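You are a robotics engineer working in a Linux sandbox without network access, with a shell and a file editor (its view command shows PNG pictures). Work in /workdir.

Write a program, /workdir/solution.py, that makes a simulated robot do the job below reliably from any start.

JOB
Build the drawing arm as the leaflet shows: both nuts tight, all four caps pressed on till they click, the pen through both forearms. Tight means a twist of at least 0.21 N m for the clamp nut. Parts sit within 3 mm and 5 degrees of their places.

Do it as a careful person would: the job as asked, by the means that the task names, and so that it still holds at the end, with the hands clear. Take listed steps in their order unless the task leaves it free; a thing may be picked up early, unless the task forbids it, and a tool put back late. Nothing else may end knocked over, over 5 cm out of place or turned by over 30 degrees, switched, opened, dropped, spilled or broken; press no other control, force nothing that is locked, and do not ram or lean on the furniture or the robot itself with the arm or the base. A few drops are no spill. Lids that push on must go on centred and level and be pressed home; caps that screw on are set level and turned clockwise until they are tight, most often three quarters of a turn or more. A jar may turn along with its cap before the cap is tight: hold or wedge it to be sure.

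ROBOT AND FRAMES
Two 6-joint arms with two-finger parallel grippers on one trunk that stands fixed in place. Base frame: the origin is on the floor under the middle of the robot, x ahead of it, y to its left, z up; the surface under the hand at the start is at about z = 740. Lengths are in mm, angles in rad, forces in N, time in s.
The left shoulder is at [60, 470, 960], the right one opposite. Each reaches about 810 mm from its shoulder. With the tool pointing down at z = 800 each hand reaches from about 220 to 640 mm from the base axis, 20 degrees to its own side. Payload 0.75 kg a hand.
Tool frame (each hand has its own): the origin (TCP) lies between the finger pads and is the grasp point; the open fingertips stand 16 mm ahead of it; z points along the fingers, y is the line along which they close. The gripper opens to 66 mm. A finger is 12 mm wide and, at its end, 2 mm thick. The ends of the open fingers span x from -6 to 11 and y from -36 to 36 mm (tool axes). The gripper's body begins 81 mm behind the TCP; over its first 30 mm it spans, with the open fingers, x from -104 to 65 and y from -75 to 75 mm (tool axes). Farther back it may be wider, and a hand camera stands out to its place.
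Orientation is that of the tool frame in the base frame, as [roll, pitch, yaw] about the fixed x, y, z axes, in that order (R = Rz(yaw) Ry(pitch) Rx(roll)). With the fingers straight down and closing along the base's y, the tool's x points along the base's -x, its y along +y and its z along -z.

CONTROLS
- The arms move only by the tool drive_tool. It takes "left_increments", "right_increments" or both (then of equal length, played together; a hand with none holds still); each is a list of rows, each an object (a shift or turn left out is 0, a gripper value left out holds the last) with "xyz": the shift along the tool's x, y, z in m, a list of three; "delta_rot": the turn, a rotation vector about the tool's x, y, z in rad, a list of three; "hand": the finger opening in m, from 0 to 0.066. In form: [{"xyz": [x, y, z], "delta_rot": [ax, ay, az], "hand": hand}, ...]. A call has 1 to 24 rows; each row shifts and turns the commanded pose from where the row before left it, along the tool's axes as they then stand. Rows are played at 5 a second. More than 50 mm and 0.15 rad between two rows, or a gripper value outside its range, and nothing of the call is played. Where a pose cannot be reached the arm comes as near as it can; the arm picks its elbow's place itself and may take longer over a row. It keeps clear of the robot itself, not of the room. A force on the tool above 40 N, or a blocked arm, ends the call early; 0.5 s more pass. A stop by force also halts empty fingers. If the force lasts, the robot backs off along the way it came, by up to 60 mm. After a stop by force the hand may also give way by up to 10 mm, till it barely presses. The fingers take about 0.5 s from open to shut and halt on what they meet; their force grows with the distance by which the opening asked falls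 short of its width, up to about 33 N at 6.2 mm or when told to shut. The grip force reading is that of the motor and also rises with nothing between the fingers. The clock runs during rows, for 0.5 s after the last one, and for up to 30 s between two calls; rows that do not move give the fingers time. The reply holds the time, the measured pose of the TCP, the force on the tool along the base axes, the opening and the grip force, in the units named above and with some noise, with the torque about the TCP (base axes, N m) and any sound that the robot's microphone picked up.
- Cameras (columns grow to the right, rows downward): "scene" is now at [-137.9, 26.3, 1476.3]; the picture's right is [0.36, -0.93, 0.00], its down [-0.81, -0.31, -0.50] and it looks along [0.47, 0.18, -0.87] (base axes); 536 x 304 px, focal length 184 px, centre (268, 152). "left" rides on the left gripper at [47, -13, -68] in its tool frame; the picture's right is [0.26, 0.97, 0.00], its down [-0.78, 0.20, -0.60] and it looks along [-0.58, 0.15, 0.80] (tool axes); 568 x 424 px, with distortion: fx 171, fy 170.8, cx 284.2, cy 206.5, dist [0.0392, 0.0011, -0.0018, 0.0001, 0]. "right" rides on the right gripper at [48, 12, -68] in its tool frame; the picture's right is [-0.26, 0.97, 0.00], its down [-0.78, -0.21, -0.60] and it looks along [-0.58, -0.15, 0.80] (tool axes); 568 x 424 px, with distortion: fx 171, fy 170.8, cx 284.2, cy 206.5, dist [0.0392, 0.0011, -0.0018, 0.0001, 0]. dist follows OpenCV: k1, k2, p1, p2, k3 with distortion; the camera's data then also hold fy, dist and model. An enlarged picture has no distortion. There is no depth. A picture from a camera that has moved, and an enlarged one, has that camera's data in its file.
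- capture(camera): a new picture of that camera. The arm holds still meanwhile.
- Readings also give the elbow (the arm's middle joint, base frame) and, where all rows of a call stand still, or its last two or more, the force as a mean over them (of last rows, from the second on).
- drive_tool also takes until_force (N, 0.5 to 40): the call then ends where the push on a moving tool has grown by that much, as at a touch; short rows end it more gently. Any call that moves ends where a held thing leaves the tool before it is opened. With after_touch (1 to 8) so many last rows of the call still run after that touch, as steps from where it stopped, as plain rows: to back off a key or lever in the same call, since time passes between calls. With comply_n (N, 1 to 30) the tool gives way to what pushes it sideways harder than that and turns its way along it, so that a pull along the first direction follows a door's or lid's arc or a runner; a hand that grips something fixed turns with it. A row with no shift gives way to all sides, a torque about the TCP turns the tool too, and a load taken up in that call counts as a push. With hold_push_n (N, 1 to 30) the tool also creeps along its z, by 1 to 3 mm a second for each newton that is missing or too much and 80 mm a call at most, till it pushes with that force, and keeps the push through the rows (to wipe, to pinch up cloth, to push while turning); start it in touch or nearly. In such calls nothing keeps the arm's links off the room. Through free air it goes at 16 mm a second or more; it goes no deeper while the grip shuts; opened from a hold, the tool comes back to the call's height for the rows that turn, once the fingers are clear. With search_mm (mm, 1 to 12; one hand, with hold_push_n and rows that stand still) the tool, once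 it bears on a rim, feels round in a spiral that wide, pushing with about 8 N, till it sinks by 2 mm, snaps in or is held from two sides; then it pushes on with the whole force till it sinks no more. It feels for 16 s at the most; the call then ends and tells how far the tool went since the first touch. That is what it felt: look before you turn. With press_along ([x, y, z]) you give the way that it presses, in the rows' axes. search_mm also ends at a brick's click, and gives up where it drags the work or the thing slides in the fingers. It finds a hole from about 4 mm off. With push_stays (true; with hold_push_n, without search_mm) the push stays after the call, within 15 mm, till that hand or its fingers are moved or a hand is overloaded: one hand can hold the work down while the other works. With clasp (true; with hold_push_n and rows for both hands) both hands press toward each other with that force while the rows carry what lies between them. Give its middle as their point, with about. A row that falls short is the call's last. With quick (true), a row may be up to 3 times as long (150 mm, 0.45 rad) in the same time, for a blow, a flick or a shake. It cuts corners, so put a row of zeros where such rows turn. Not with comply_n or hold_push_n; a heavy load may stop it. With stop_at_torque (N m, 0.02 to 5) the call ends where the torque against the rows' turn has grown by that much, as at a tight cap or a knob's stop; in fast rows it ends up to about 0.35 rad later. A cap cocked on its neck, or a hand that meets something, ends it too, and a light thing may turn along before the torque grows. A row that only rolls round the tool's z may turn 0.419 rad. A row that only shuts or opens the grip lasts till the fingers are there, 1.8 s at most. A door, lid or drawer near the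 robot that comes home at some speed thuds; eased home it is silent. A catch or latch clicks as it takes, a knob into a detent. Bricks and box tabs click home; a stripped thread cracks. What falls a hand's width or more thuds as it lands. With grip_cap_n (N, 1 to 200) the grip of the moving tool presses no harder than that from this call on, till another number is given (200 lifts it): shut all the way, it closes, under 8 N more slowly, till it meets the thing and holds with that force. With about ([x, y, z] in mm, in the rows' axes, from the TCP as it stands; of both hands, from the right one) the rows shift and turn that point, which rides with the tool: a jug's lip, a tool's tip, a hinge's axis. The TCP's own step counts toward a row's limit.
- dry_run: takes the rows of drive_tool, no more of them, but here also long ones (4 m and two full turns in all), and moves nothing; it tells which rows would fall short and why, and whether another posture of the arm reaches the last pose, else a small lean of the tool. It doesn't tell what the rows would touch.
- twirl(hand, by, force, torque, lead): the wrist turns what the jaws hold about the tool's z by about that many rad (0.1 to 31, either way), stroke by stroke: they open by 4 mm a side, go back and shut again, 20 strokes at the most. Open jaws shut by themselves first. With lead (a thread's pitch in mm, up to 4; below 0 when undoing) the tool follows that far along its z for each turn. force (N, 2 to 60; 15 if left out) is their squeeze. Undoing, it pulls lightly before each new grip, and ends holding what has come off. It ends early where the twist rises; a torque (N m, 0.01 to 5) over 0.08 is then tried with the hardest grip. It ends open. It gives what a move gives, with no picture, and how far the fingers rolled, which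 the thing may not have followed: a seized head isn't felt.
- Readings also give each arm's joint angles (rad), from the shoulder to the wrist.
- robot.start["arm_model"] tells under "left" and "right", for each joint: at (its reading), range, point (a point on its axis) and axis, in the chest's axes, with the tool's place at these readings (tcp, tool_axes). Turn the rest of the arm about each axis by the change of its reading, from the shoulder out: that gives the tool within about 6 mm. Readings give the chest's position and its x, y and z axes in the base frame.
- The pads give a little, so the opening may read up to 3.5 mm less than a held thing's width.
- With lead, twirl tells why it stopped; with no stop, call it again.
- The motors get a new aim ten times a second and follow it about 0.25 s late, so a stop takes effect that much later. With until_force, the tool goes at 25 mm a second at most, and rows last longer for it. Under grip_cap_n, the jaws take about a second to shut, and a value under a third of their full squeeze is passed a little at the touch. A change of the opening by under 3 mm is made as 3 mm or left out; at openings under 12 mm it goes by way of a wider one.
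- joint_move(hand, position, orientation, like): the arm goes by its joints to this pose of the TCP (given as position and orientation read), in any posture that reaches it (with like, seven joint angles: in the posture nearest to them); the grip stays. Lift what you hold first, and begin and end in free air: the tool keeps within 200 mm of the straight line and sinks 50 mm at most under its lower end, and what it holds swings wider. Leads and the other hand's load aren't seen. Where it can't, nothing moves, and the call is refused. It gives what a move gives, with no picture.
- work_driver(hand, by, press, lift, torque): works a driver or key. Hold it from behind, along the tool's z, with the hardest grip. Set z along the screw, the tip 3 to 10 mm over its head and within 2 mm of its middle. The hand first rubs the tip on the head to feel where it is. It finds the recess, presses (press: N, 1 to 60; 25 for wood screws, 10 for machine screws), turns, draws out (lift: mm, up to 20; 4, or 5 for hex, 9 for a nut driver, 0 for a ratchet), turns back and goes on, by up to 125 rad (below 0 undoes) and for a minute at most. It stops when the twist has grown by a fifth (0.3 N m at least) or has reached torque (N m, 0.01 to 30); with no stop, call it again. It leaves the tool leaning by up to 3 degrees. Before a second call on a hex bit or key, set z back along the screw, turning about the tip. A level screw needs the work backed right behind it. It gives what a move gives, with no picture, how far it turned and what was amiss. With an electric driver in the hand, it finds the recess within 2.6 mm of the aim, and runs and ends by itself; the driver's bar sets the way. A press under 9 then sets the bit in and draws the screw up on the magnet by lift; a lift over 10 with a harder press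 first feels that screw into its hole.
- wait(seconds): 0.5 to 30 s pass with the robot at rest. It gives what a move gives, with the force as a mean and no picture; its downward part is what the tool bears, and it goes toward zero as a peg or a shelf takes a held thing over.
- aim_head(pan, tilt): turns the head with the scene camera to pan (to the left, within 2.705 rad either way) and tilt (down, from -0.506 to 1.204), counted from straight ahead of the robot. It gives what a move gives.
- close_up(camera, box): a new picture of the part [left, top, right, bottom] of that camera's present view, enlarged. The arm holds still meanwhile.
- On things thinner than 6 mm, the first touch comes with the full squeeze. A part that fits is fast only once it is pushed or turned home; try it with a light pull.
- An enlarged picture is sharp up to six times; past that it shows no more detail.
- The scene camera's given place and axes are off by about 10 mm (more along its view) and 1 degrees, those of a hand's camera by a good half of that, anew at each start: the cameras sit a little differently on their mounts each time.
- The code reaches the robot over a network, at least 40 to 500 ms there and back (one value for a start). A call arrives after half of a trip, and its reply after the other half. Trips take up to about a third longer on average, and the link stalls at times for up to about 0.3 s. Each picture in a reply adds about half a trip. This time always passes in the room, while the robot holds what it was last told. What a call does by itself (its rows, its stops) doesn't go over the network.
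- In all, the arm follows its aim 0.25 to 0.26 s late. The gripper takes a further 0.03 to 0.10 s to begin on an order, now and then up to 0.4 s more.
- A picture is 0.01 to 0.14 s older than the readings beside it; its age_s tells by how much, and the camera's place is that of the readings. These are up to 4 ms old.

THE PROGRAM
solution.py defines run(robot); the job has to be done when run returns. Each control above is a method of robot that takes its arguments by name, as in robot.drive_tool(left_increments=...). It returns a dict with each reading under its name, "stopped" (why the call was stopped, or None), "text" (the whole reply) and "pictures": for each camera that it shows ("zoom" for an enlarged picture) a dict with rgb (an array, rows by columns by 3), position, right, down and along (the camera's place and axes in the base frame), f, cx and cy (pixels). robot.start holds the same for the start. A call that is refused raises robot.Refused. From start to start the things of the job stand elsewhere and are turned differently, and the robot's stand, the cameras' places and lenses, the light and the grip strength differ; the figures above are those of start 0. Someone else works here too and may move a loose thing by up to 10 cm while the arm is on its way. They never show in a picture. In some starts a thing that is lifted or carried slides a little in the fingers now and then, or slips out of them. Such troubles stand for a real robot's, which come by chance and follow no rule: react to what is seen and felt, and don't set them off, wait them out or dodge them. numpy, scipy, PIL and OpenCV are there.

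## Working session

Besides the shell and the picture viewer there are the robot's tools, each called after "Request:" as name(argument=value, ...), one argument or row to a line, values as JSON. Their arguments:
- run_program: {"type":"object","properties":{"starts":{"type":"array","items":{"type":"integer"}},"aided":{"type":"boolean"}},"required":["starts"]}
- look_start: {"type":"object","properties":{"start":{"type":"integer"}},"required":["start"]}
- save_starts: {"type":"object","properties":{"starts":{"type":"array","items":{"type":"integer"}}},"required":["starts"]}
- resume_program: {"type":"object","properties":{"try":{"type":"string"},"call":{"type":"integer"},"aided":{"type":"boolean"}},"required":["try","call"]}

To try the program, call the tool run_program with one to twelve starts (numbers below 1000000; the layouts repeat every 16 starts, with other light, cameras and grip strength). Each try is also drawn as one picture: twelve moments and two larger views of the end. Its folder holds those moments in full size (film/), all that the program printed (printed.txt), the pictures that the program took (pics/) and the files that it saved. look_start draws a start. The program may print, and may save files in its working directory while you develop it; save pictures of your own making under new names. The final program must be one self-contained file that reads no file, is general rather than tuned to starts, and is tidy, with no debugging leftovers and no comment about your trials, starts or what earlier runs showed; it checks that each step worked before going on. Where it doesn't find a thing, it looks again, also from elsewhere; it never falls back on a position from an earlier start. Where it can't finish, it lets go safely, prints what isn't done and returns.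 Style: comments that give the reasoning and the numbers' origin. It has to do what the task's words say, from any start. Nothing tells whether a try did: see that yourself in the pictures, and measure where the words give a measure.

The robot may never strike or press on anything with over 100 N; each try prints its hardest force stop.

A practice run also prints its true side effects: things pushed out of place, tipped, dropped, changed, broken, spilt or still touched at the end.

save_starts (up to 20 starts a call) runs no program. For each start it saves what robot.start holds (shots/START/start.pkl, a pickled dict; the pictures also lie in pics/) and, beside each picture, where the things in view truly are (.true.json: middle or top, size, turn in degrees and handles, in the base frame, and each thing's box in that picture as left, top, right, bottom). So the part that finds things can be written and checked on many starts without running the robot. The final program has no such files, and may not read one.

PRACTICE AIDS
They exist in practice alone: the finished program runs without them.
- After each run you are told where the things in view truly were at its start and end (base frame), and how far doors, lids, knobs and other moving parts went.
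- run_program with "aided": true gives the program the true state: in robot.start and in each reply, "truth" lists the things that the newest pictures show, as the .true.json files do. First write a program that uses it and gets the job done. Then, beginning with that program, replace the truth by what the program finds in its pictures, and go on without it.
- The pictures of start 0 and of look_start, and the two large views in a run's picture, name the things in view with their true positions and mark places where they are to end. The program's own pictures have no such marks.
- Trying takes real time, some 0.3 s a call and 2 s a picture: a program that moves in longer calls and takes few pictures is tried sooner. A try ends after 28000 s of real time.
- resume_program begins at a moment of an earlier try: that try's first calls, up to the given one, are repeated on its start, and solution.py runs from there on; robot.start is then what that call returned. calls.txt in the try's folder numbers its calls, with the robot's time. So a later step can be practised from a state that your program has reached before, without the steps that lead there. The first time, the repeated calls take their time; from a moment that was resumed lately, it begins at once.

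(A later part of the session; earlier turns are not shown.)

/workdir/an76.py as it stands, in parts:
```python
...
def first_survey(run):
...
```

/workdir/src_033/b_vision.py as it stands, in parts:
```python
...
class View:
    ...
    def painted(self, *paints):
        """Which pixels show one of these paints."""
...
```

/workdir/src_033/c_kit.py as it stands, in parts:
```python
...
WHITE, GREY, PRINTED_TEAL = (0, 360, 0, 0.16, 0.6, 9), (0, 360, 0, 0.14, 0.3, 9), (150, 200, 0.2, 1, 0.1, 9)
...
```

```bash
cd /workdir && cat src/h_work.py
```

```text
# ----------------------------------------------------------------------------------------------
# Handling: looking, picking up, putting down.
# ----------------------------------------------------------------------------------------------

class Bench:
    """Both arms and the cameras, with what they know of the table."""

    def __init__(self, robot):
        self.link = Link(robot)
        self.arms = [Arm(self.link, 'left'), Arm(self.link, 'right')]
        self.world = self.lens = self.eye = self.gain = None
        self.busy = None  # the arm that is not parked

    # ------------------------------------------------------------------------------ getting ready

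    def park_angles(self, arm):
        return arm.angles_for(shift(280, arm.sign * 500, 1030) @ DOWN)  # out of the scene camera's way

    def set_up(self, _):
        """Finds the base, calibrates both arms on it, and finds the parts."""
        for arm in self.arms:
            arm.sync(self.park_angles(arm))
        base = self.find_base()
        sightings = []
        for arm in self.arms:
            gains = []
            for angles in calibration_poses(arm, base, 10):
                arm.swing_to(angles, rest=2)
                view = arm.look(at(base, BASE.corners), 20)
                seen, share, information = sight_base(view, base, 1)
                if share > 0.6:
                    sightings.append((arm, view.angles, inv(view.pose) @ seen, information))
                    gains.append(mat_gain(view, seen))
            if len(gains) < 6:
                raise Trouble(f'the {arm.side} hand does not see the base')
            arm.gain = np.median(np.vstack(gains), 0)
            arm.swing_to(self.park_angles(arm))
        self.world = World(solve_calibration(self.arms, sightings, base)[0])
        self.survey(first=True)

    def scene_close_up(self, box):
        return self.link.call('close_up', camera='scene', box=box)['pictures']['zoom']

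    def find_base(self):
        """The base's rough pose: the teal patch of its size."""
        for pan in (-0.1, 0.35, -0.55):
            self.link.call('aim_head', pan=pan, tilt=0.87)
            self.lens = self.link.call('capture', camera='scene')['pictures']['scene']
            wide = View(self.lens, self.lens['rgb'].mean() / self.lens['rgb'].mean((0, 1)))
            for outline in cv2.findContours(wide.painted(TEAL), cv2.RETR_EXTERNAL, cv2.CHAIN_APPROX_NONE)[0]:
                (x, y), sides, angle = cv2.minAreaRect(wide.on_level(outline[:, 0], MAT + 10)[:, :2].astype(np.float32))
                if abs(max(sides) - 235) < 45 and abs(min(sides) - 200) < 40:
                    view = View(self.scene_close_up(zoom_box(self.lens, at(inv(wide.pose), [[x, y, MAT]]), 150)))
                    seen, share, _ = sight_base(view, flat(x, y, MAT, wrap(rad(angle), np.pi / 2)), 0.5)
                    if share > 0.6:
                        return flat(*view.on_level(view.project(seen[:3, 3]), MAT), yaw_of(seen))
        raise Trouble('the base is not to be seen')

    def survey(self, first=False):
        """Finds the base and the loose parts in a mosaic of enlarged pictures from the head's camera."""
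        self.park()
        world, wide = self.world, View(self.lens)
        field = [(x, y, 0) for x in (-270, 260) for y in (-620, 500)] + [(130, -370, 120)]
        pixel = wide.project(at(world.mat, field))
        low, high, tile = pixel.min(0).clip(0, wide.size), pixel.max(0).clip(0, wide.size), wide.size // 5
        steps = [np.linspace(a, b - t, int(np.ceil((b - a) / (t - 3)))).astype(int) for a, b, t in zip(low, high, tile)]
        view = View(stitch([self.scene_close_up(np.r_[corner, corner + tile].tolist()) for corner in itertools.product(*steps)]))
        if first:
            # The base and the mat, whose place the hands have measured, tell where this camera truly is.
            seen = sight_base(view, world.base, 0.5)[0]
            seen = fit([(view, shape, np.eye(4), ()) for shape in (BASE, MAT_SHAPE)], seen, (10, 10, 10, 0.02, 0.02, 0.02),
                       (12, 8, 4, 3))[0]
            self.gain, self.eye = np.median(mat_gain(view, seen), 0), world.base @ inv(seen) @ view.pose
            wide.pose, wide.gain = self.eye, self.gain
            world.leaflet = find_leaflet(wide, world.mat)
        view.pose, view.gain = self.eye, self.gain
        if not first:
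            world.move_base(max((slide(view, BASE, world.base @ turn(Z * yaw), 115)
                                 for yaw in np.arange(-14, 15) * 0.05), key=score_of)[1])
            pose = fit([(view, BASE, np.eye(4), world.riders())], world.base, (20, 20, 0.1, 1e-4, 1e-4, 0.2),
                       (16, 12, 8, 4, 3))[0]
            note('survey', view, [(BASE, pose)], pose[:2, 3], np.degrees(yaw_of(pose)))
            world.move_base(flat(*pose[:2, 3], MAT, yaw_of(pose)))
        world.parts = [part for part in world.parts if part.seated] + find_parts(view, world)
        if first:
            world.stands = {part.kind: flat(*part.pose[:3, 3], yaw_of(part.pose)) for part in world.parts if part.kind.stand}

    # ------------------------------------------------------------------------------ getting about

    def park(self):
        if self.busy:
            self.travel(self.busy, self.busy.pose_at(self.park_angles(self.busy)))
            self.busy = None

    def outline(self, arm):
        """Points on the hand and on what it holds, in the tool's frame."""
        points = [PALM_POINTS, finger_points(round(arm.opening))[::-3]]
        return np.vstack(points + ([at(arm.load[1], arm.load[0].shape.edges[::4, :3])] if arm.load else []))

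    def travel(self, arm, goal, clear=10, margin=10, **options):
        """Up, across and down again, no higher than needed."""
        if arm.strain(goal) > 1.6 or goal[2, 2] > -0.4:
            raise Trouble(f'the {arm.side} hand cannot get there')
        if self.busy is not arm:
            self.park()
            self.busy = arm
        if self.link.calls > arm.synced + 25 and not arm.load:
            with contextlib.suppress(Trouble):
                arm.sync(arm.chain.inverse(arm.aim))
        terrain, points, start = Terrain(self.world, *(arm.load or [])[:1]), self.outline(arm), arm.pose
        for height in np.arange(min(start[2, 3], goal[2, 3]), 1040, 15):
            ends = [arm.angles_for(arm.raised(pose, height)) for pose in (start, goal)]
            way = [arm.pose_at(angles) for angles in np.linspace(*ends, 3 * len(arm.arc(*ends)) + 1)]
            if all(terrain.room(at(pose, points), margin) > clear for pose in way):
                break
        if arm.load:
            rooms = np.array([terrain.room(at(pose, points), margin + 5) - clear - 12 for pose in way])
            way = skimming(arm, way, rooms, start, goal)
        up, down = arm.line(start, way[0], 12), arm.line(way[-1], goal, 12)
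        across = [arm.angles_for(pose) for pose in way[3::3]]
        arm.follow(up + up[-1:] + across + across[-1:] + down, **options)
        if (np.abs(arm.angles - down[-1]) > [0.012, 0.03, 0.04, 0.02, 0.02, 0.02]).any():  # far more than friction explains
            say('resync', (arm.angles - down[-1]) * 1000 / [1, 1, 1, 57.3, 57.3, 57.3], arm.bias * 1000 / [1, 1, 1, 57.3, 57.3, 57.3])
            arm.bias = np.zeros(6)
            arm.sync(arm.aim_for(down[-1], 0))

    def viewpoint(self, arm, tool, clear, points):
        """A pose near a tool pose, at least so many mm over it, from which the hand's camera sees these points."""
        terrain, outline, best = Terrain(self.world, *(arm.load or [])[:1]), self.outline(arm), (-np.inf, None)
        sideways = [np.zeros(3)] + [r * turn(Z * k * np.pi / 4)[:3, 0] for r in (18, 36) for k in range(8)]
        for rise, side in itertools.product((0, 15, 35, 60), sideways):
            pose = frame(side + (clear + rise) * Z) @ tool
            eye = at(inv(pose), (pose @ arm.mount)[:3, 3])
            local = at(inv(pose), points)
            seen = at(inv(arm.mount), local)
            shown = (np.abs(seen[:, :2]) < seen[:, 2:] * [1.2, 0.95]).all(1) & (seen[:, 2] > 45)
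            shown &= ~fingers_shape(round(arm.opening), 0).hides(local, eye, 2.0)
            if arm.load:
                shown &= ~arm.load[0].shape.hides(at(inv(arm.load[1]), local), at(inv(arm.load[1]), eye), 2.0)
            score = shown.mean() - (rise + norm(side)) / 300 - 3 * max(arm.strain(pose) - 1, 0) - 2 * near_trunk(pose)
            if score > best[0] and terrain.room(at(pose, outline), 5) > 6:
                best = score, pose
        return arm.raised(tool, tool[2, 3] + clear + 80) if best[1] is None else best[1]

    # ------------------------------------------------------------------------------ loose parts

    def inspect(self, arm, part, tool):
        """Looks at a loose part from near a tool pose and corrects its pose."""
        kind, world = part.kind, self.world
        points = at(part.pose, part.shape.edges[::7, :3])
        self.travel(arm, self.viewpoint(arm, tool, 35, points), rest=2)
        for margin in (12, 110):
            view = arm.look(points, margin)
            view.blockers = view.blockers if margin < 50 else [(fingers_shape(round(arm.opening), 0), view.tool, 2.0)]
            near = sorted((patch for patch in patches(view, world, kind) if not claimed(view, world, patch, world.akin(part))),
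                          key=lambda patch: norm(patch.pixel - view.project(part.middle)))
            score, pose = recognise(view, world, kind, [part.pose], [part])
            if score < 0.85 or kind in (SHAFT_CAP, ELBOW_CAP):
                found = [(score, pose)] + [identify(view, world, kind, patch, [part]) for patch in near[:2]]
                if kind is RING:  # on the white table it makes no patch of its own
                    poses = guesses(view, world, kind, view.project(part.middle), kind.middle)
                    found.append(recognise(view, world, kind, poses, [part]))
                score, pose = max(found, key=score_of)
            note('inspect', view, [(part.shape, pose)], kind.name, score, gap(part.pose, pose))
            if score > {SERVO: 0.48, RING: 0.58}.get(kind, 0.65):  # black on black, or white on white, shows few edges
                part.pose = pose
                if world.on_peg(kind, pose):
                    world.stands[kind] = flat(*pose[:3, 3], yaw_of(pose))
                return margin < 50
        world.refuted.append((kind, part.middle))
        raise Trouble(f'the {kind.name} is not where it was')

    def take(self, part, move):
        """Closes the hand on a part."""
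        arm, grasp, tool = move.arm, move.grasp, move.take.tool
        above = np.clip(at(part.pose, part.shape.corners)[:, 2].max() - at(tool, PAD)[2], 0, 12) + 9
        self.travel(arm, shift(z=above + 8) @ tool, opening=move.take.opening)
        arm.settle(shift(z=above) @ tool, 1.4)
        arm.descend(tool)
        arm.grip(0)
        say('grip', arm.opening, 'miss', gap(tool, arm.pose))
        if abs(arm.opening + 1.2 - grasp.width) > 2.5:
            raise Trouble(f'the fingers missed the {part.kind.name}')
        # The pads centre the part and square it up; the rest stays as it was when they shut.
        held = inv(arm.pose) @ move.take.pose
        line = held[:3, :3] @ grasp.tool[:3, 1]
        middle = at(held, grasp.middle)
        held = frame(middle * [1, 0, 1]) @ swing(line, Y) @ frame(-middle) @ held
        arm.load, arm.gripped = (part, held), arm.opening

    def lift(self, arm, height, **options):
        pose = arm.pose
        arm.glide(arm.raised(pose, pose[2, 3] + height), step=5, **options)

    def measure_load(self, arm, views):
        """Fits the held part's pose in the hand; between the pads it can only slide along them and turn about their line."""
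        part, held = arm.load
        view, pad = views[0], views[0].tool @ frame(PAD)
        offset = frame(-PAD) @ held
        sights = [(view, part.shape, offset, ()) for view in views]

        def fitted(start, spread, prior):
            pose = fit(sights, start, spread, (12, 8, 4, 3), prior)[0]
            return likeness(view, part.kind, pose @ offset, ()), pose

        def slid(turned, down, reach):
            start = shift(z=-down) @ pad @ turn(Y * turned) @ offset
            return slide(view, part.shape, start, reach, level=False)[1] @ inv(offset)

        # A short part's tilt is known better from how it lay than from a picture, unless the picture plainly says otherwise.
        long = part.kind in (UPPER_ARM, FOOTED, PLAIN)
        found = [fitted(start, (1.5, 0.3, 1.5, 0.004, 0.04 if long else 0.005, 0.02), pad) for start in (pad, slid(0, 0, 4))]
        turns, fair = [0], max(found, key=score_of)[0]
        if fair < (0.85 if part.kind.fold < 24 else 0.8):  # it may have slid or swung; a cap may have been mistaken end for end
            turns += [k * turned for turned in (0.12, 0.3, 0.5, 0.75, 1) for k in (1, -1)] + [np.pi] * bool(part.shape.mouths)
        for turned, down in itertools.product(turns, (0, 6)):
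            score, pose = fitted(slid(turned, down, 10), (8, 0.3, 8, 0.004, 0.2 if long or len(turns) > 1 else 0.005, 0.02), pad)
            found.append((score - 0.05, pose))
        score, pose = max(found, key=score_of)
        note('load', view, [(part.shape, pose @ offset)], part.kind.name, score, twist(inv(pad) @ pose), max(found[:2], key=score_of)[0])
        if score < (0.45 if part.kind is SERVO else 0.58):
            raise Trouble(f'the {part.kind.name} is not in the hand as it should be')
        arm.load = part, inv(view.tool) @ pose @ offset

    def release(self, arm, opening, height=25):
        part, held = arm.load
        part.pose, arm.load, arm.gripped = arm.pose @ held, None, None
        self.lift(arm, height, opening=opening, wait=4)

    def put_down(self, arm, pose, opening):
        """Sets the held part down on the table, the mat, the base or its stand."""
        part = arm.load[0]
        depth = STAND_DEPTH.get(part.kind, 0) * (tilt_of(pose) < 0.1)
        self.travel(arm, shift(z=depth + 18) @ pose @ inv(arm.load[1]), rest=2)
        self.measure_load(arm, [arm.look(at(arm.pose @ arm.load[1], part.shape.corners), 12)])
        tool = pose @ inv(arm.load[1])
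        short = self.check_room(arm, tool, 4)
        if depth:
            if not self.insert(arm, tool, depth, short):
                raise Trouble(f'the {part.kind.name} does not go onto its stand')
        else:
            arm.settle(shift(z=short + 7) @ tool, 2.5)
            arm.descend(shift(z=short - 1) @ tool)
        self.release(arm, opening)

    def check_room(self, arm, tool, slack):
        """The loaded hand's pose differs from the planned one by as much as the part has moved in the fingers.

        Returns how far short of that pose the fingertips land; the part may be let fall by slack mm.
        """
        terrain = Terrain(self.world, arm.load[0])
        short = -terrain.room(at(tool, finger_points(round(arm.opening + 1.2))), 1) - 1
        say('room', arm.strain(tool), terrain.room(at(tool, PALM_POINTS), 5), -short - 1)
        if arm.strain(tool) > 1.22 or terrain.room(at(tool, PALM_POINTS), 5) < 2 or short > slack:
            raise Trouble(f'the {arm.load[0].kind.name} has turned in the hand')
        return max(short, 0)

    # ------------------------------------------------------------------------------ close fits

    def insert(self, arm, tool, entry, home=0.0, light=False):
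        """Lowers the held part onto a pin or into a pocket that it meets at a height (entry) over its seat.

        The arm's scatter is as large as the play, so the part often lands on the rim; it is then rubbed
        about until it drops in. A light touch neither turns it in the fingers nor drags the base.
        """
        kind, point = arm.load[0].kind, arm.load[1][:3, 3]
        self.travel(arm, shift(z=entry + 15) @ tool, clear=3, margin=2)
        arm.settle(shift(z=entry + 7) @ tool, 1.2, point)
        for size in (2.3, 2.3, 3.5, 3.5, None):
            if self.feel_down(arm, shift(z=home) @ tool, point, entry - home, light) < 1.8:
                return True
            miss = arm.miss(tool, point)
            if size:
                arm.rub(point, miss[:2] * (-miss[2] > entry - 1.5), size, 0.02 if kind in (SERVO, SLATE, BAR) else 0.045)
                say('rubbed', -arm.miss(tool, point)[:3], arm.push)
        # It may be home after all, and have slid in the fingers.
        self.measure_load(arm, [arm.look(at(arm.pose @ arm.load[1], kind.shape.corners), 8)])
        return at(arm.pose, arm.load[1][:3, 3])[2] - at(tool, point)[2] < home + 1.8

    def feel_down(self, arm, tool, point, free=np.inf, light=False):
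        """Sinks toward a pose by small steps until something holds the hand up. Returns how high over the pose.

        Down to the height free nothing can touch yet, and the wrist keeps putting the aim right.
        light: stop at about 2 N, which is too little to read, so that the hand's lag alone must tell.
        """
        usual, lag, miss = np.median(arm.idle_pushes), 0.0, arm.miss(tool, point)
        idle = np.clip(arm.idle_pushes[-1], usual, usual + 1.5)
        for _ in range(40):
            height = -miss[2]
            # Through free air the push reads within 2 N of its usual value, and the hand lags by a millimetre.
            if height < (1.8 if lag > 1 else 0.7) or arm.push > idle + (1 if lag > 2.2 else 3.2) or light and lag > 2.8:
                break
            depth = height - free + 3 if free + 1 < height < free + 4 else np.clip(5 + idle - arm.push, 2, 4)
            depth = min(depth, max(height + 0.3, 1.5) if light else height + 1.5)
            arm.sink(depth, point, 0.6 * miss * (height > free + 1))
            miss = arm.miss(tool, point)
            short = depth - (height + miss[2])
            lag = 0.0 if short < 1 else lag + short
            say('sunk', -miss[:3], 'lag', lag, 'push', arm.push - idle)
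        return -miss[2]

    # ------------------------------------------------------------------------------ after a mishap

    def free_hand(self, arm):
        """Leaves a hand empty and clear of everything."""
        part, arm.gripped = arm.load and arm.load[0], None
        if part and arm.opening > 2.5 and part.kind in STAND_DEPTH and part.kind in self.world.stands:
            stands = [self.world.stands[part.kind] @ alike for alike in part.kind.alike]
            cost, stand = min(((stance_cost(arm, stand @ inv(arm.load[1])), stand) for stand in stands), key=score_of)
            with contextlib.suppress(Trouble):
                if cost < np.inf:
                    return self.put_down(arm, stand, arm.opening + 14)
        self.let_go(arm)

    def let_go(self, arm):
        """Frees a hand, whatever it holds and however: it feels its way down onto a free spot before it opens."""
        if arm.load and arm.opening > 2.5:
            with contextlib.suppress(Trouble):  # failing that, the part is set down where the hand is
                self.carry_aside(arm)
            tip = at(arm.pose, 16 * Z)
            self.feel_down(arm, shift(z=self.world.level(tip) + 3 - tip[2]) @ arm.pose, PAD)
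        arm.load = None
        self.lift(arm, 40, opening=min(arm.opening + 12, 66), wait=4, grip_cap_n=200)

    def carry_aside(self, arm):
        """Takes the held part over a free spot, high enough for it to hang from the fingers by one end."""
        part = arm.load[0]
        self.lift(arm, 30)
        terrain, hang = Terrain(self.world, part), 2 * part.kind.radius
        choices = (free_spots(self.arms, self.world, terrain, part, nowhere, int(reach))
                   for reach in np.linspace(part.kind.radius + 20, 10, 5))
        tools = [frame(spot + 3 * Z) @ turn(Z * yaw) @ frame(axes=arm.pose[:3, :3]) @ shift(z=-16)
                 for spot in next(filter(None, choices), []) for yaw in np.arange(12) * np.pi / 6]
        if tools:
            tool = min(tools, key=lambda tool: arm.strain(shift(z=hang) @ tool) + arm.strain(tool)
                       + (terrain.room(at(tool, PALM_POINTS), 7) < 4) * 9)
            self.travel(arm, shift(z=hang) @ tool, clear=hang)
            arm.drop_in(shift(z=hang - 6) @ tool, 0.5)
```

```bash
cd /workdir && sed -n 1,330p src/i_build.py
```

```text
# ----------------------------------------------------------------------------------------------
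# Building: the leaflet's steps, and how each part is brought to its seat.
# ----------------------------------------------------------------------------------------------

CAPS, FOREARMS = (SHAFT_CAP, ELBOW_CAP), (FOOTED, PLAIN)
PITCH = 1.25   # of the studs' thread, from how far a nut sinks in a turn
TIGHT = 0.37   # N m as read: the job's 0.21, the joint's friction, and a third to spare
STROKE = 5.8   # rad, nearly all that the last joint has
MOST_FAILURES, MOST_CALLS = 6, 1900  # of one task, and in all: twice what the job takes without a mishap


class Step:
    """One part's place: its pose on the part that carries it (None: the base).

    entry: how high over that place the two first meet. home: how high the part stops when merely let down.
    """

    def __init__(self, name, kind, carrier, pose, entry, home=0.0):
        self.name, self.kind, self.carrier, self.pose, self.entry, self.home = name, kind, carrier, pose, entry, home
        self.part = None


def leaflet():
    """The steps in the leaflet's order. Heights follow from the parts' sizes."""
    sides = (('left', 1), ('right', -1))
    servos = [Step(f'{name} servo', SERVO, None, flat(*POCKET * [1, k], 10), 12) for name, k in sides]
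    slate = Step('slate', SLATE, None, flat(SLATE_X, 0, 10, np.pi / 2), 4)
    bar = Step('clamp bar', BAR, None, flat(STUD[0], 0, 46, np.pi / 2), 23)
    nuts = [Step(f'{name} nut', NUT, None, flat(*STUD * [1, k], 54), 15, 7.5) for name, k in sides]
    left, right = uppers = [Step(f'{name} upper arm', UPPER_ARM, servo, flat(SHAFT_X, 0, 38, k * rad(135)), 22)
                            for (name, k), servo in zip(sides, servos)]
    shaft_caps = [Step(f'{name} shaft cap', SHAFT_CAP, servo, flat(SHAFT_X, 0, 52), 8, 2.5)
                  for (name, _), servo in zip(sides, servos)]
    layers = [Step('right ring', RING, right, flat(UPPER, 0, 8), 28), Step('footed forearm', FOOTED, left, flat(UPPER, 0, 8), 28),
              Step('left ring', RING, left, flat(UPPER, 0, 18), 18), Step('plain forearm', PLAIN, right, flat(UPPER, 0, 18), 18)]
    elbow_caps = [Step(f'{name} elbow cap', ELBOW_CAP, upper, flat(UPPER, 0, 28), 8, 3.5)
                  for (name, _), upper in zip(sides, uppers)]
    pen = Step('pen', PEN, None, flat(0, 0, 16), 60)
    return servos + [slate, bar] + nuts + uppers + shaft_caps + layers + elbow_caps + [pen]


class Builder(Bench):
    def __init__(self, robot):
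        super().__init__(robot)
        self.steps = leaflet()
        self.done = set()
        self.tasks = [('find the kit', self.set_up, None), ('bring the base within reach', self.bring_base_near, None)]
        nuts = [step for step in self.steps if step.kind is NUT]
        for step in self.steps:
            if step.kind is PEN:
                self.tasks += [(f'line up the {other.name}', self.line_up, other)
                               for other in self.steps if other.kind in FOREARMS]
            self.tasks.append((f'fit the {step.name}', self.fit_part, step))
            if step.kind in CAPS:
                self.tasks.append((f'press the {step.name} home',
                                   self.press_again if step.kind is SHAFT_CAP else self.pinch, step))
            if step in nuts:
                self.tasks.append((f'run the {step.name} down', self.run_down, step))
            if step in nuts[1:]:  # both are down before either is tightened, so that the bar lies level
                self.tasks += [(f'tighten the {nut.name}', self.tighten, nut) for nut in nuts[::-1]]

    def built(self, kind):
        return [step.part for step in self.steps if step.kind is kind and step.part]

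    def unseat(self, step):
        step.part.seated, step.part = False, None
        self.done -= {name for name, _, other in self.tasks if other is step}

    def seat(self, step):
        """Where a step's part belongs, as things stand: straight under the point where it enters."""
        pose = (step.carrier.part.pose if step.carrier else self.world.base) @ step.pose
        place, yaw = at(pose, step.entry * Z) - step.entry * Z, yaw_of(pose)
        if step.kind in (*FOREARMS, PEN):
            # The forearms meet where the circles round the two elbows cross, on the slate's side.
            left, right = (at(upper.pose, [UPPER, 0, 18]) for upper in self.built(UPPER_ARM))
            meeting = (left + right) / 2 + cross(Z, unit(left - right)) * math.sqrt(FORE ** 2 - norm(left - right) ** 2 / 4)
            if step.kind is PEN:  # its cone swings each forearm to that point
                return flat(*meeting[:2], place[2])
            yaw = angle_about(Z, X, meeting - place)
        if step.carrier and step.carrier.kind is UPPER_ARM:
            # An upper arm droops by a degree or two on its shaft, and its pin leans with it. A push leans it further,
            # which jams a part that leans less than the pin and frees one that leans more.
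            return frame(place) @ turn(cross(Z, pose[:3, 2]) + rad(1.5) * pose[:3, 1]) @ turn(Z * yaw)
        return flat(*place, yaw)

    # ------------------------------------------------------------------------------ making room

    def bring_base_near(self, _):
        """Slides the base to where both hands reach all of it, as far as the mat and the stands allow."""
        world, (x, y) = self.world, self.world.mat[:2, 3]
        goal = flat(np.clip(402, x - 120, x), np.clip(0, y - 85, y + 87), MAT, yaw_of(world.mat))
        way = [moved(world.base, gap(world.base, goal) * share) for share in np.linspace(0, 1, 9)]

        def swept(points, margin):
            return np.any([(np.abs(at(inv(pose), points)[:, :2]) < np.array([117.5, 100]) + margin + 12).all(1)
                           for pose in way], 0)

        for part in world.loose():
            if not part.kind.stand and swept(at(part.pose, part.shape.corners), 0).any():
                self.put_aside(part, swept)
        self.drag_base(goal)

    def put_aside(self, part, keep_out):
        move = self.fetch(part, lambda: plan_stopover(self.arms, self.world, part, [], keep_out)[1])
        self.put_down(move.arm, move.put.pose, move.put.opening)
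        part.pose = move.stopover

    def plan_swing(self, part, angle):
        return plan_move(self.arms, Terrain(self.world, part), part.kind, [part.pose], [part.pose @ turn(Z * angle)])

    def swing_round(self, move):
        """Turns the held forearm about the pin that it is on, and lets go."""
        move.arm.glide(move.put.pose @ inv(move.arm.load[1]), step=3, rest=2)
        self.release(move.arm, move.put.opening, 30)

    def clear_way(self, part, plan):
        """Moves the loose neighbour that keeps the hands from a part. The footed forearm is only swung round on its stand."""
        def helps(other, pose):
            other.pose, pose = pose, other.pose
            move, other.pose = plan(), pose
            return move

        for other in sorted(self.world.loose(), key=lambda other: norm(other.middle - part.middle))[1:4]:
            if other.kind is FOOTED and self.world.on_peg(FOOTED, other.pose):
                terrain, beam = Terrain(self.world, other), FOOTED.shape.edges[FOOTED.shape.edges[:, 0] > 20, :3]
                for angle in (0.5, -0.5, 0.8, -0.8):
                    pose = other.pose @ turn(Z * angle)
                    if terrain.room(at(pose, beam), 10) > -2.5 and self.plan_swing(other, angle) and helps(other, pose):
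                        return self.swing_round(self.fetch(other, lambda: self.plan_swing(other, angle), lift=0))
            elif other.kind is not PEN and helps(other, shift(z=-200) @ other.pose):
                return self.put_aside(other, lambda points, margin: np.linalg.norm(points - part.middle, axis=1) < margin + 110)

    def drag_base(self, goal):
        """Grips the base across a pocket and slides it slowly."""
        world, choices = self.world, []
        for arm, lean, yaw in itertools.product(self.arms, rad(np.arange(-45, 46, 5)), (0, np.pi)):
            hold = flat(POCKET[0] - 12, arm.sign * POCKET[1], 18, yaw) @ turn(Y * lean) @ DOWN @ frame(-PAD)
            choices.append((stance_cost(arm, world.base @ hold) + stance_cost(arm, goal @ hold), arm, hold))
        cost, arm, hold = min(choices, key=score_of)
        if cost == np.inf:
            raise Trouble('the base is out of reach')
        self.travel(arm, shift(z=60) @ world.base @ hold, opening=42, rest=2)
        self.measure_base(arm)
        arm.settle(shift(z=16) @ world.base @ hold, 2)
        arm.descend(world.base @ hold)
        arm.grip(0)
        arm.glide(goal @ hold, step=5, rest=2)
        pose = arm.pose @ inv(hold)
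        world.move_base(flat(*pose[:2, 3], MAT, yaw_of(pose)))
        self.lift(arm, 60, opening=42, wait=4)
        self.measure_base(arm)

    def measure_base(self, arm):
        self.fit_base([arm.look(at(self.world.base, [POCKET[0], 0, 20])[None], 80)], at(self.world.base, [POCKET[0], 0, 20]))

    def fit_base(self, views, point, load=()):
        """Finds the base, which slides at a touch, anew. It is fitted turning about the point that matters most."""
        world, known, offset = self.world, self.world.base, frame(-point) @ self.world.base
        held, found = (self.busy.load or [])[:1], []
        for afar in (False, True):
            world.move_base(known)
            world.move_base(sweep(views[0], [(BASE, known, 0), *world.riders()], point, load) @ known if afar else
                            slide(views[0], BASE, known, 8, [*load, *world.riders()])[1])
            blockers = [*load] + [(part.shape, part.pose, 1.0) for part in world.parts
                                  if norm(part.middle - point) < 170 and part not in held]
            pose, share, _ = fit([(view, BASE, offset, blockers) for view in views], world.base @ inv(offset),
                                 (5, 5, 0.7, 0.004, 0.004, 0.08), (12, 8, 4, 3))
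            note('base', views[0], [(BASE, pose @ offset, blockers)], share, gap(known, pose @ offset))
            found.append((share, pose @ offset))
            if share > 0.72:  # a right fit nearly always finds that many of its edges
                break
        share, pose = max(found, key=score_of)
        world.move_base(pose if share > 0.55 else known)
        if share <= 0.55:
            raise Trouble('the base is not where it was')

    # ------------------------------------------------------------------------------ fetching

    def fetch(self, part, plan, step=None, lift=14):
        """Looks at a part, plans with what the look showed, and picks it up. Returns the move.

        For a step's part, neighbours in the way are moved, and one found in its place is left there (no move).
        """
        move = plan()
        for _ in range(4):
            # Where the far view allows no plan, a close one may.
            arm, tool = (move.arm, move.take.tool) if move else self.vantage(part)
            before = part.pose
            sharp = self.inspect(arm, part, tool)
            # A shaft cap is never left, since it is pressed on in the same grip.
            if step and sharp and step.kind is not SHAFT_CAP and norm(gap(part.pose, self.seat(step))[:3]) < 20:
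                with contextlib.suppress(Trouble):
                    self.measure_seat(arm, step, [arm.look(part.middle[None], 70)])
                if self.in_place(step, part):
                    return None
            move = plan()
            if step and sharp and not move:
                self.clear_way(part, plan)
                move = plan()
            elif move and sharp and move.arm is arm and norm(at(before, part.kind.middle) - part.middle) < 25:
                self.take(part, move)
                if lift:
                    self.lift(arm, lift)
                return move
        raise Trouble(f'no way was found to take the {part.kind.name}')

    def vantage(self, part):
        """An arm and a pose of its hand to look at a part from."""
        poses = [frame(part.middle + 25 * Z) @ turn(Z * yaw) @ turn(Y * lean) @ DOWN
                 for yaw in np.arange(12) * np.pi / 6 for lean in (-0.8, -0.4, 0, 0.4, 0.7)]
        return min(itertools.product(self.arms, poses),
                   key=lambda choice: min(stance_cost(*choice), 9 + choice[0].strain(choice[1])))

    def plan_for(self, step, part):
        """The next move for a part: straight to its seat, or to a stopover where that is much the easier."""
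        seats = [self.seat(step)]
        move = plan_carry(self.arms, Terrain(self.world, part), part, seats)
        if move is None or move.cost > 2.2:
            cost, stopover = plan_stopover(self.arms, self.world, part, seats)
            if stopover and (move is None or cost - stopover.cost < move.put.cost + move.grasp.cost - 0.5):
                return stopover
        return move

    def choose(self, step):
        """Of the loose parts of a kind, one that is in the way at the seat, or else the one on the seat's side."""
        if not any(part.kind is step.kind for part in self.world.loose()):
            self.search(step.kind)
        place = self.seat(step)[:3, 3]
        side = np.sign(at(inv(self.world.base), place)[1])
        return max((part for part in self.world.loose() if part.kind is step.kind),
                   key=lambda part: side * part.middle[1] + 2000 * (norm((part.middle - place)[:2]) < part.kind.radius + 10))

    def search(self, kind):
        """Looks with the hands' cameras for a part that the head's camera has not found, round the base first."""
        world = self.world
        for x, y in [(60, 70), (60, -70), (-90, 90), (-90, -90), (170, 70), (170, -70),
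                     (100, 290), (-110, 290), (100, -290), (-110, -290), (-20, 480), (-20, -480), (230, 320), (230, -320)]:
            spot = Part(kind, world.base @ shift(x, y, 70))
            arm, tool = self.vantage(spot)
            self.travel(arm, arm.raised(tool, MAT + 170), opening=66, rest=2)
            view = arm.look(spot.middle[None] * [1, 1, 0] + MAT * Z, 120)
            others = world.akin(spot)
            found = [identify(view, world, kind, patch)
                     for patch in patches(view, world, kind) if not claimed(view, world, patch, others)]
            found = [(score, pose) for score, pose in found if score > (0.55 if kind is SERVO else 0.65)]
            note('search', view, [(kind.shape, pose) for _, pose in found], kind.name, [score for score, _ in found])
            if found:
                return world.parts.append(Part(kind, max(found, key=score_of)[1]))
        raise Trouble(f'no {kind.name} is to be seen')

    def fit_part(self, step):
        part = self.choose(step)
        for _ in range(6):
            move = self.fetch(part, lambda: self.plan_for(step, part), step)
            if move:
                say('move', move.arm.side, move.stopover is None, round(move.cost, 2), 'lean', np.degrees(np.arcsin(move.put.tool[2, 0])), move.grasp.middle, move.take.opening, move.put.opening)
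                if move.stopover is not None:
                    self.put_down(move.arm, move.put.pose, move.put.opening)
                    part.pose = move.stopover
                    continue
                self.assemble(step, move)
            part.seated, step.part = True, part
            return
        raise Trouble(f'the {part.kind.name} could not be turned the right way')

    # ------------------------------------------------------------------------------ fitting together

    def measure_seat(self, arm, step, views):
        """Fits the base, then the part that carries the seat, each turning about the seat so that it is found best."""
        world, held = self.world, (arm.load or [])[:1]
        load = [(arm.load[0].shape, views[0].tool @ arm.load[1], 1.0)] if arm.load else []
        self.fit_base(views, self.seat(step)[:3, 3] + step.entry * Z, load)
        if step.carrier:
            part = step.carrier.part
            blockers = load + world.blockers(part.middle, part, *held)
            offset = frame(-self.seat(step)[:3, 3] - step.entry * Z) @ part.pose
            sights = [(view, part.shape, offset, blockers) for view in views]
            fits = [fit(sights, start @ inv(offset), (2, 2, 0.5, 0.01, 0.01, 0.05))
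                    for start in (part.pose, slide(views[0], part.shape, part.pose, 5, blockers)[1])]
            pose = max(fits, key=lambda found: found[1])[0]
            note('carrier', views[-1], [(part.shape, pose @ offset, blockers)], likeness(views[0], part.kind, pose @ offset, blockers), gap(part.pose, pose @ offset), np.degrees(tilt_of(pose @ offset)))
            part.pose = pose @ offset

    def aim(self, step, move):
        """Brings the held part near its seat and measures both from there. Returns the tool's pose for seating it."""
        arm, boxy = move.arm, step.kind in (SERVO, SLATE, BAR)
        for _ in range(2):
            seat = self.seat(step)
            joint = at(seat, step.kind.shape.edges[::9, :3] * [1, 1, 0] + step.entry * Z if boxy else
                       [(4 * math.cos(a), 4 * math.sin(a), step.entry - d) for a in np.arange(8) * np.pi / 4 for d in (0, 4, 8)])
            self.travel(arm, self.viewpoint(arm, self.tool_for(arm, step, move), step.entry + 12, joint), rest=3)
            points = np.vstack([joint, at(arm.pose @ arm.load[1], step.kind.shape.corners)])
            near = points if boxy else np.vstack([joint, at(arm.pose @ arm.load[1], [(0, 0, 0), (0, 0, 12)])])
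            views = [arm.look(points, 40), arm.look(near, 11)]
            self.measure_load(arm, views[::-1])
            self.measure_seat(arm, step, views)
            if norm(gap(seat, self.seat(step))[:2]) < 9:  # else the seat is outside the closer picture
                break
        return self.tool_for(arm, step, move)

    def tool_for(self, arm, step, move):
        tools = [self.seat(step) @ alike @ inv(arm.load[1]) for alike in step.kind.alike]
        return min(tools, key=lambda tool: norm(gap(tool, move.put.tool)[3:]))

    def assemble(self, step, move):
        arm = move.arm
        part, snaps = arm.load[0], self.link.count('snap')
        on_pin = step.carrier and step.carrier.kind is UPPER_ARM  # 3 N there lever the shaft cap off
        for _ in range(4):
            tool = self.aim(step, move)
            self.world.seats[step.kind, step.name] = inv(self.world.base) @ self.seat(step)
            home = max(step.home, self.check_room(arm, tool, (step.entry - step.home) / 4))
            if self.insert(arm, tool, step.entry, home, light=on_pin) and (step.kind is not SHAFT_CAP or self.press(arm, snaps)):
                break
        else:
            raise Trouble(f'the {step.name} does not go on')
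        self.release(arm, move.put.opening, 30)
        self.check(arm, step, part)

    def check(self, arm, step, part):
        """Looks whether a part that was just let go sits in its place."""
        views = [arm.look(at(part.pose, part.shape.corners), margin) for margin in (45, 15)]
        self.measure_seat(arm, step, views)
        seat, blockers = self.seat(step), self.world.blockers(part.middle, part)
        # Once free it may have sunk on, so the fit starts both from where it was let go and from its seat.
        starts = [part.pose, min((seat @ shift(z=step.home * (step.kind is not SHAFT_CAP)) @ alike for alike in step.kind.alike),
                                 key=lambda pose: norm(gap(pose, part.pose)[3:]))]
        poses = [refine(views[1:], part.kind, slide(views[1], part.shape, start, 4, blockers)[1], blockers, 2, 0.03)
                 for start in starts]
        score, part.pose = max(((likeness(views[1], part.kind, pose, blockers), pose) for pose in poses), key=score_of)
```

```bash
cd /workdir && sed -n 330,609p src/i_build.py
```

```text
        score, part.pose = max(((likeness(views[1], part.kind, pose, blockers), pose) for pose in poses), key=score_of)
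        note('after', views[1], [(part.shape, part.pose, blockers)], score, part.pose[:3, 3] - seat[:3, 3], np.degrees([tilt_of(part.pose), wrap(yaw_of(part.pose) - yaw_of(seat), 2 * np.pi / part.kind.fold)]))
        if step.kind is not SHAFT_CAP and not (score > (0.45 if step.kind in (SERVO, PEN) else 0.62)
                                               and self.in_place(step, part)):
            raise Trouble(f'the {step.name} is not in its place')

    def in_place(self, step, part):
        """Whether a part is on its seat. The fits leave it under a millimetre of play, so one that has missed lies
        far too high or far aside; the limits are the camera's errors. A slate that has missed rests on a 4 mm guide."""
        seat = self.seat(step)
        off = part.pose[:3, 3] - seat[:3, 3]
        yaw = abs(wrap(yaw_of(part.pose) - yaw_of(seat), 2 * np.pi / step.kind.fold)) * (step.kind.fold < 24)
        if step.kind is SLATE and at(part.pose, part.shape.corners)[:, 2].max() > seat[2, 3] + 6 + 2.6:
            return False
        return (norm(off[:2]) < (3.5 if step.kind is PEN else 5) and -4 < off[2] < step.home + 3 and tilt_of(part.pose) < rad(6)
                and yaw < rad(7))

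    def press(self, arm, snaps):
        """Presses the held cap, harder by steps, until it clicks."""
        push, steps = arm.winding(3.5, arm.load[1][:3, 3]), 0
        while steps < 9 and self.link.count('snap') == snaps:
            arm.nudge([push * k / 2 for k in (1, 2)], rest=2)
            steps += 1
            say('press', steps, arm.pose[:3, 3], arm.push, self.link.count('snap') - snaps)
        arm.nudge([-push * steps * k / 2 for k in (1, 2)])
        return self.link.count('snap') > snaps

    def all_clicked(self):
        """Whether every cap that is on has clicked: one snaps as it goes home, and pops as it comes loose."""
        return self.link.count('snap') - self.link.count('pop') >= len(self.built(SHAFT_CAP) + self.built(ELBOW_CAP))

    def suspects(self, step):
        """The other caps that are on and may be the loose one."""
        return [other for name, _, other in self.undone() if name.startswith('press') and other.part and other is not step]

    def press_again(self, step):
        """Presses a shaft cap that has been levered loose back home, where it sits."""
        if self.all_clicked() or not step.part:
            return
        part, snaps = step.part, self.link.count('snap')
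        self.unseat(step)
        # It is held high up, so that the fingertips do not come down on the upper arm.
        move = self.fetch(part, lambda: plan_move(self.arms, Terrain(self.world, part), part.kind,
                                                  *[[shift(z=3) @ part.pose]] * 2), lift=0)
        say('loose cap at', part.pose[:3, 3] - self.seat(step)[:3, 3])
        on_shaft = self.in_place(step, part)
        clicked = on_shaft and self.press(move.arm, snaps)
        self.release(move.arm, move.put.opening, 30)
        part.pose = shift(z=-3) @ part.pose
        if not (clicked or on_shaft and self.suspects(step)):
            raise Trouble(f'the {step.name} does not click')
        part.seated, step.part = True, part
        self.done.add(f'fit the {step.name}')

    def pinch(self, step):
        """Presses an elbow cap home between the fingers. A push from above would lever the upper arm off its shaft."""
        if self.all_clicked():
            return
        self.park()
        arm, tool = plan_pinch(self.arms, self.world, step.carrier.part)
        ready, bias, snaps = tool @ shift(z=-STAND_OFF), arm.bias, self.link.count('snap')
        high = shift(z=PINCH_HEIGHT - ready[2, 3]) @ ready
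        say('pinch', arm.side, tool[:3, 3], np.degrees(arm.angles_for(tool)).tolist(), tool[:3, 2] * 10)
        arm.sync(arm.angles_for(high))
        try:
            arm.glide(shift(z=20) @ ready, opening=66, grip_cap_n=200)
            arm.settle(ready, 2)
            tool = self.sight_elbow(arm, step) @ tool
            arm.glide(tool, step=5, rest=2)
            for _ in range(2):
                arm.point_at(tool)
                arm.grip(0, rows=7)
                say('pinched', arm.opening, arm.miss(tool, PAD)[:3], self.link.count('snap') - snaps)
                note('pinch', arm.look(at(tool, PAD)[None], 40), [])
                arm.grip(66)
                if self.link.count('snap') > snaps:
                    return
            if not self.suspects(step):
                self.world.failed.append(ready)
                raise Trouble(f'the {step.name} does not click')
        finally:
            arm.glide(ready, step=6, opening=66, wait=3)
            say('backed', arm.miss(ready, PAD)[:3])
            arm.glide(high)
            arm.bias = bias
            arm.sync(self.park_angles(arm))

    def sight_elbow(self, arm, step):
        """The shift by which the camera finds an elbow away from where it was expected in this unusual posture."""
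        upper, cap = step.carrier.part, step.part
        cap.pose = upper.pose @ step.pose @ shift(z=step.home)
        view = arm.look(np.vstack([at(part.pose, part.shape.corners) for part in (upper, cap)]), 8)
        pivot = frame(at(upper.pose, [UPPER, 0, STACK / 2]))
        sights = [(view, other.part.shape, inv(pivot) @ other.part.pose, self.world.blockers(other.part.middle, other.part))
                  for other in self.steps if step.carrier in (other, other.carrier) and other.part]
        starts = [slide(view, shape, pivot @ offset, 8, blockers, level=False)[1] @ inv(offset)
                  for _, shape, offset, blockers in sights]
        pose, share, _ = max((fit(sights, start, (3, 3, 3, 0.004, 0.004, 0.004), (12, 8, 4, 3), pivot) for start in starts),
                             key=lambda found: found[1])
        caps = [refine([view], cap.kind, shift(z=z) @ pose @ inv(pivot) @ cap.pose, (), 2) for z in (-3.5, -1.5, 0, 1.5)]
        score = max(likeness(view, cap.kind, found, ()) for found in caps)
        note('elbow', view, [(shape, pose @ offset, blockers) for _, shape, offset, blockers in sights], share, score, gap(pivot, pose))
        if score < 0.55:
            self.unseat(step)
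        if share < 0.35 or not step.part:
            raise Trouble(f'the {step.name} is not where it was')
        return frame(pose[:3, 3] - pivot[:3, 3])

    def line_up(self, step):
        """Swings a forearm that has crept round its pin back, until its far hole is within reach of the pen's cone."""
        part = step.part
        for _ in range(4):
            arm, tool = self.vantage(Part(RING, part.pose @ shift(x=60)))
            points = at(part.pose, part.shape.edges[::7, :3])
            self.travel(arm, self.viewpoint(arm, tool, 50, points), opening=66, rest=2)
            view = arm.look(points, 35)
            self.fit_base([view], part.middle)
            blockers = self.world.blockers(part.middle, part)
            slid = sorted((slide(view, part.shape, part.pose @ turn(Z * yaw), 2, blockers)
                           for yaw in np.arange(-20, 21) * 0.03), key=score_of)
            poses = [refine([view], part.kind, pose, blockers) for pose in [part.pose] + [pose for _, pose in slid[-2:]]]
            score, part.pose = max(((likeness(view, part.kind, pose, blockers), pose) for pose in poses), key=score_of)
            askew = wrap(yaw_of(self.seat(step)) - yaw_of(part.pose))
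            note('forearm', view, [(part.shape, part.pose, blockers)], score, np.degrees(askew), part.pose[:3, 3] - self.seat(step)[:3, 3])
            if score > 0.5 and abs(askew) < rad(1.9):
                return
            move = score > 0.5 and self.plan_swing(part, askew)
            if not move:
                break
            self.take(part, move)
            self.swing_round(move)
        raise Trouble(f'the {step.name} is askew')

    # ------------------------------------------------------------------------------ the nuts

    def over_nut(self, arm, nut):
        """The hand's pose with its axis through a nut, as upright as the arm's reach allows, wound back for a stroke."""
        middle = at(nut.pose, [0, 0, 9])
        outward = unit((middle - arm.chain.shoulder) * [1, 1, 0])
        for lean in rad(np.arange(0, 25, 0.5)):
            pose = frame(middle) @ turn(cross(outward, Z) * lean) @ DOWN @ shift(z=-12 - 10 * lean)
            if arm.chain.stretch(frame(-arm.offset) @ pose) < STRETCH + 3:
                break
        return arm.pose_at(np.r_[arm.angles_for(pose)[:5], -arm.chain.clockwise * STROKE / 2])

    def measure_nut(self, arm, step):
        """How high a nut is over its seat. Its place also tells how the base has crept; if far, the base is measured."""
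        part = step.part
        for again in (True, False):
            view = arm.look(at(part.pose, part.shape.corners), 14)
            blockers = self.world.blockers(part.middle, part)
            starts = [slide(view, part.shape, shift(z=z) @ part.pose, 6)[1] for z in (0, -3)]
            poses = [refine([view], NUT, start, blockers, 4, 0.01, (16, 12, 8, 4, 3)) for start in starts]
            score, pose = max(((likeness(view, NUT, pose, blockers), pose) for pose in poses), key=score_of)
            off = pose[:3, 3] - self.seat(step)[:3, 3]
            note('nut', view, [(part.shape, pose)], score, off, np.degrees(pose[:2, 2]))
            if score > 0.55 and norm(off[:2]) < (2.5 if again else 12) and -4 < off[2] < 12:
                self.world.move_base(shift(*off[:2]) @ self.world.base)
                part.pose = flat(*pose[:3, 3])
                return off[2]
            if again:
                self.measure_base(arm)
        self.unseat(step)
        raise Trouble(f'the {step.name} is not on its stud')

    def reach_nut(self, step):
        """Brings the nearer hand round a nut, open and centred. Returns the arm and the nut's height."""
        arm = min(self.arms, key=lambda arm: norm(arm.chain.shoulder - step.part.middle))
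        above = shift(z=18) @ self.over_nut(arm, step.part)
        if self.busy is not arm or norm(gap(arm.pose, above) / [15, 15, 15, 0.2, 0.2, 0.2]) > 1:
            self.travel(arm, above, opening=42, rest=2)
        height = self.measure_nut(arm, step)
        tool = shift(z=0.7) @ self.over_nut(arm, step.part)
        for _ in range(3):
            arm.settle(shift(z=9) @ tool, 1.4, 12 * Z)
            arm.descend(tool, 12 * Z)
            say('reach', arm.miss(tool, 12 * Z)[:3], 'lean', np.degrees(np.arccos(-tool[2, 2])))
            if arm.miss(tool, 12 * Z)[2] < 3.5 + height / 2:  # any lower, and the fingertips would sweep into the bar
                return arm, height
            self.lift(arm, 15)
        raise Trouble(f'the hand does not come to rest round the {step.name}')

    def leave_nut(self, arm):
        """Opens and rises before rolling back: the hand sags during a stroke, and would sweep the base along."""
        self.lift(arm, 20, opening=42, wait=4, grip_cap_n=200)
        arm.roll(-STROKE / 2 - arm.wrist)

    def run_down(self, step):
        """Turns a nut down stroke by stroke, with a light grip that gives where the two axes differ."""
        for _ in range(14):
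            arm, height = self.reach_nut(step)
            arm.grip(0, grip_cap_n=8, rows=6)
            stopped, turned = arm.wind(STROKE, 0.4, 0.1)
            self.leave_nut(arm)
            step.part.pose = shift(z=-PITCH * turned / (2 * np.pi)) @ step.part.pose
            if stopped and height - PITCH * turned / (2 * np.pi) < 1.2:
                return
        raise Trouble(f'the {step.name} does not go down')

    def tighten(self, step):
        """Turns a nut slowly with the full grip, and then by hairs, until the wrist stands still under the twist."""
        for _ in range(3):
            arm, height = self.reach_nut(step)
            if height > 2:
                break
            arm.grip(0)
            tight = False
            for _ in range(14):
                if tight or arm.wrist > STROKE / 2 - 0.6:
                    break
                if arm.wind(0.45, 0.02, 0.3 - np.clip(arm.torque - 0.05, 0, 0.2))[0]:
                    tight = self.strain_nut(arm) and arm.opening > 24
            self.leave_nut(arm)
            if tight:
                return
        self.done.discard(f'run the {step.name} down')
        raise Trouble(f'the {step.name} is not tight')

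    def strain_nut(self, arm):
        """Winds the wrist up like a spring (15 N m / rad) against a nut. Returns whether the nut has borne the twist."""
        for _ in range(5):
            arm.roll(np.clip((TIGHT + 0.03 - arm.torque) / 15, 0.005, 0.02), 0.007)
            say('strain', arm.torque, np.degrees(arm.wrist), arm.opening)
            if arm.torque > TIGHT:
                return True
        return False

    # ------------------------------------------------------------------------------ the whole job

    def undone(self):
        return [task for task in self.tasks if task[0] not in self.done]

    def recover(self):
        """Frees the hand and takes a fresh look at the table."""
        if self.busy:
            self.world.failed.append(self.busy.pose)
            self.free_hand(self.busy)
        if 'find the kit' in self.done:
            self.survey()

    def build(self):
        """Works through the tasks in their order. One that fails is tried anew from what the cameras then show."""
        failures, muddled = collections.Counter(), False
        while self.undone() and max(failures.values(), default=0) < MOST_FAILURES and self.link.calls < MOST_CALLS:
            (name, work, step), pops = self.undone()[0], self.link.count('pop')
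            try:
                if muddled:
                    self.recover()
                muddled = False
                say('TASK', name)
                work(step)
                self.done.add(name)
                checkpoint(self, name)
            except (Trouble, ValueError, IndexError, cv2.error) as trouble:  # the others: a picture shows nothing to fit
                say('TROUBLE', name + ':', trouble, '' if isinstance(trouble, Trouble) else traceback.format_exc(limit=-3))
                print(f'Could not {name}: {trouble}.')
                failures[name] += 1
                muddled = True
            if self.link.count('pop') > pops:  # a push has levered some cap loose
                self.done -= {name for name, _, _ in self.tasks if name.startswith('press')}

    def withdraw(self):
        """Leaves both hands empty and clear of the work."""
        for _ in range(3):
            with contextlib.suppress(Trouble):
                if self.busy and self.undone():
                    self.free_hand(self.busy)
                self.park()
                return
        print('A hand could not be drawn back.')


def run(robot):
    builder = Builder(robot)
    try:
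        builder.build()
    finally:
        builder.withdraw()
    undone = [name for name, _, _ in builder.undone()]
    print('Not done: ' + '; '.join(undone) + '.' if undone else 'The drawing arm is built.')
```

```bash
cd /workdir && cat > an77.py <<'EOF'
from an76 import *
for n in range(85,95):
    run=f'033_start{n}'
    try:
        view,w=first_survey(run)
    except Exception as e:
        print(n,'ERR',repr(e)); continue
    sm=view.smooth
    clip=(sm.min(2)>235)
    one=(sm.max(2)>250)&(sm.min(2)>170)
    m=view.painted(WHITE)>0
    print(n,'gain',view.gain.round(2),'clipped',clip.sum(),'of which white',(clip&m).sum(),'one',one.sum(),(one&m).sum(), 'sat of white',round(1-view.gain.min()/view.gain.max(),3))
EOF
timeout 300 python3 an77.py; cat runs/033_start92/printed.txt | head -40
```

```text
85 gain [1.02 1.12 1.25] clipped 17 of which white 17 one 10500 10500 sat of white 0.183
86 gain [0.92 0.96 1.01] clipped 26282 of which white 26282 one 22127 22127 sat of white 0.085
87 gain [1.03 1.06 1.1 ] clipped 6120 of which white 6120 one 5769 5769 sat of white 0.065
88 gain [0.91 0.96 1.07] clipped 8414 of which white 8367 one 20373 20370 sat of white 0.154
89 gain [1.05 1.03 1.  ] clipped 11506 of which white 11506 one 9678 9678 sat of white 0.042
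90 gain [0.98 1.02 1.07] clipped 3625 of which white 3625 one 7 7 sat of white 0.087
91 gain [0.93 0.94 0.98] clipped 24175 of which white 24175 one 13576 13576 sat of white 0.054
92 gain [0.83 0.93 1.04] clipped 9983 of which white 352 one 164434 155378 sat of white 0.202
93 gain [0.94 1.   1.06] clipped 5968 of which white 5968 one 12833 12831 sat of white 0.118
94 gain [1.04 1.03 1.05] clipped 5991 of which white 5991 one 5602 5602 sat of white 0.014
Could not bring the base within reach: the left arm was stopped: stopped in row 4 (left hand): the force on the tool passed its limit at 40 N (the readings are from after the stop); the commanded pose is now the measured one.
Could not bring the base within reach: something is under the left hand.
Could not bring the base within reach: something is under the left hand.
Could not fit the slate: the slate is not where it was.
Could not fit the slate: the slate is not where it was.
Could not fit the slate: the slate is not where it was.
Could not fit the slate: no way was found to take the slate.
Could not fit the slate: the slate is not where it was.
The drawing arm is built.
```

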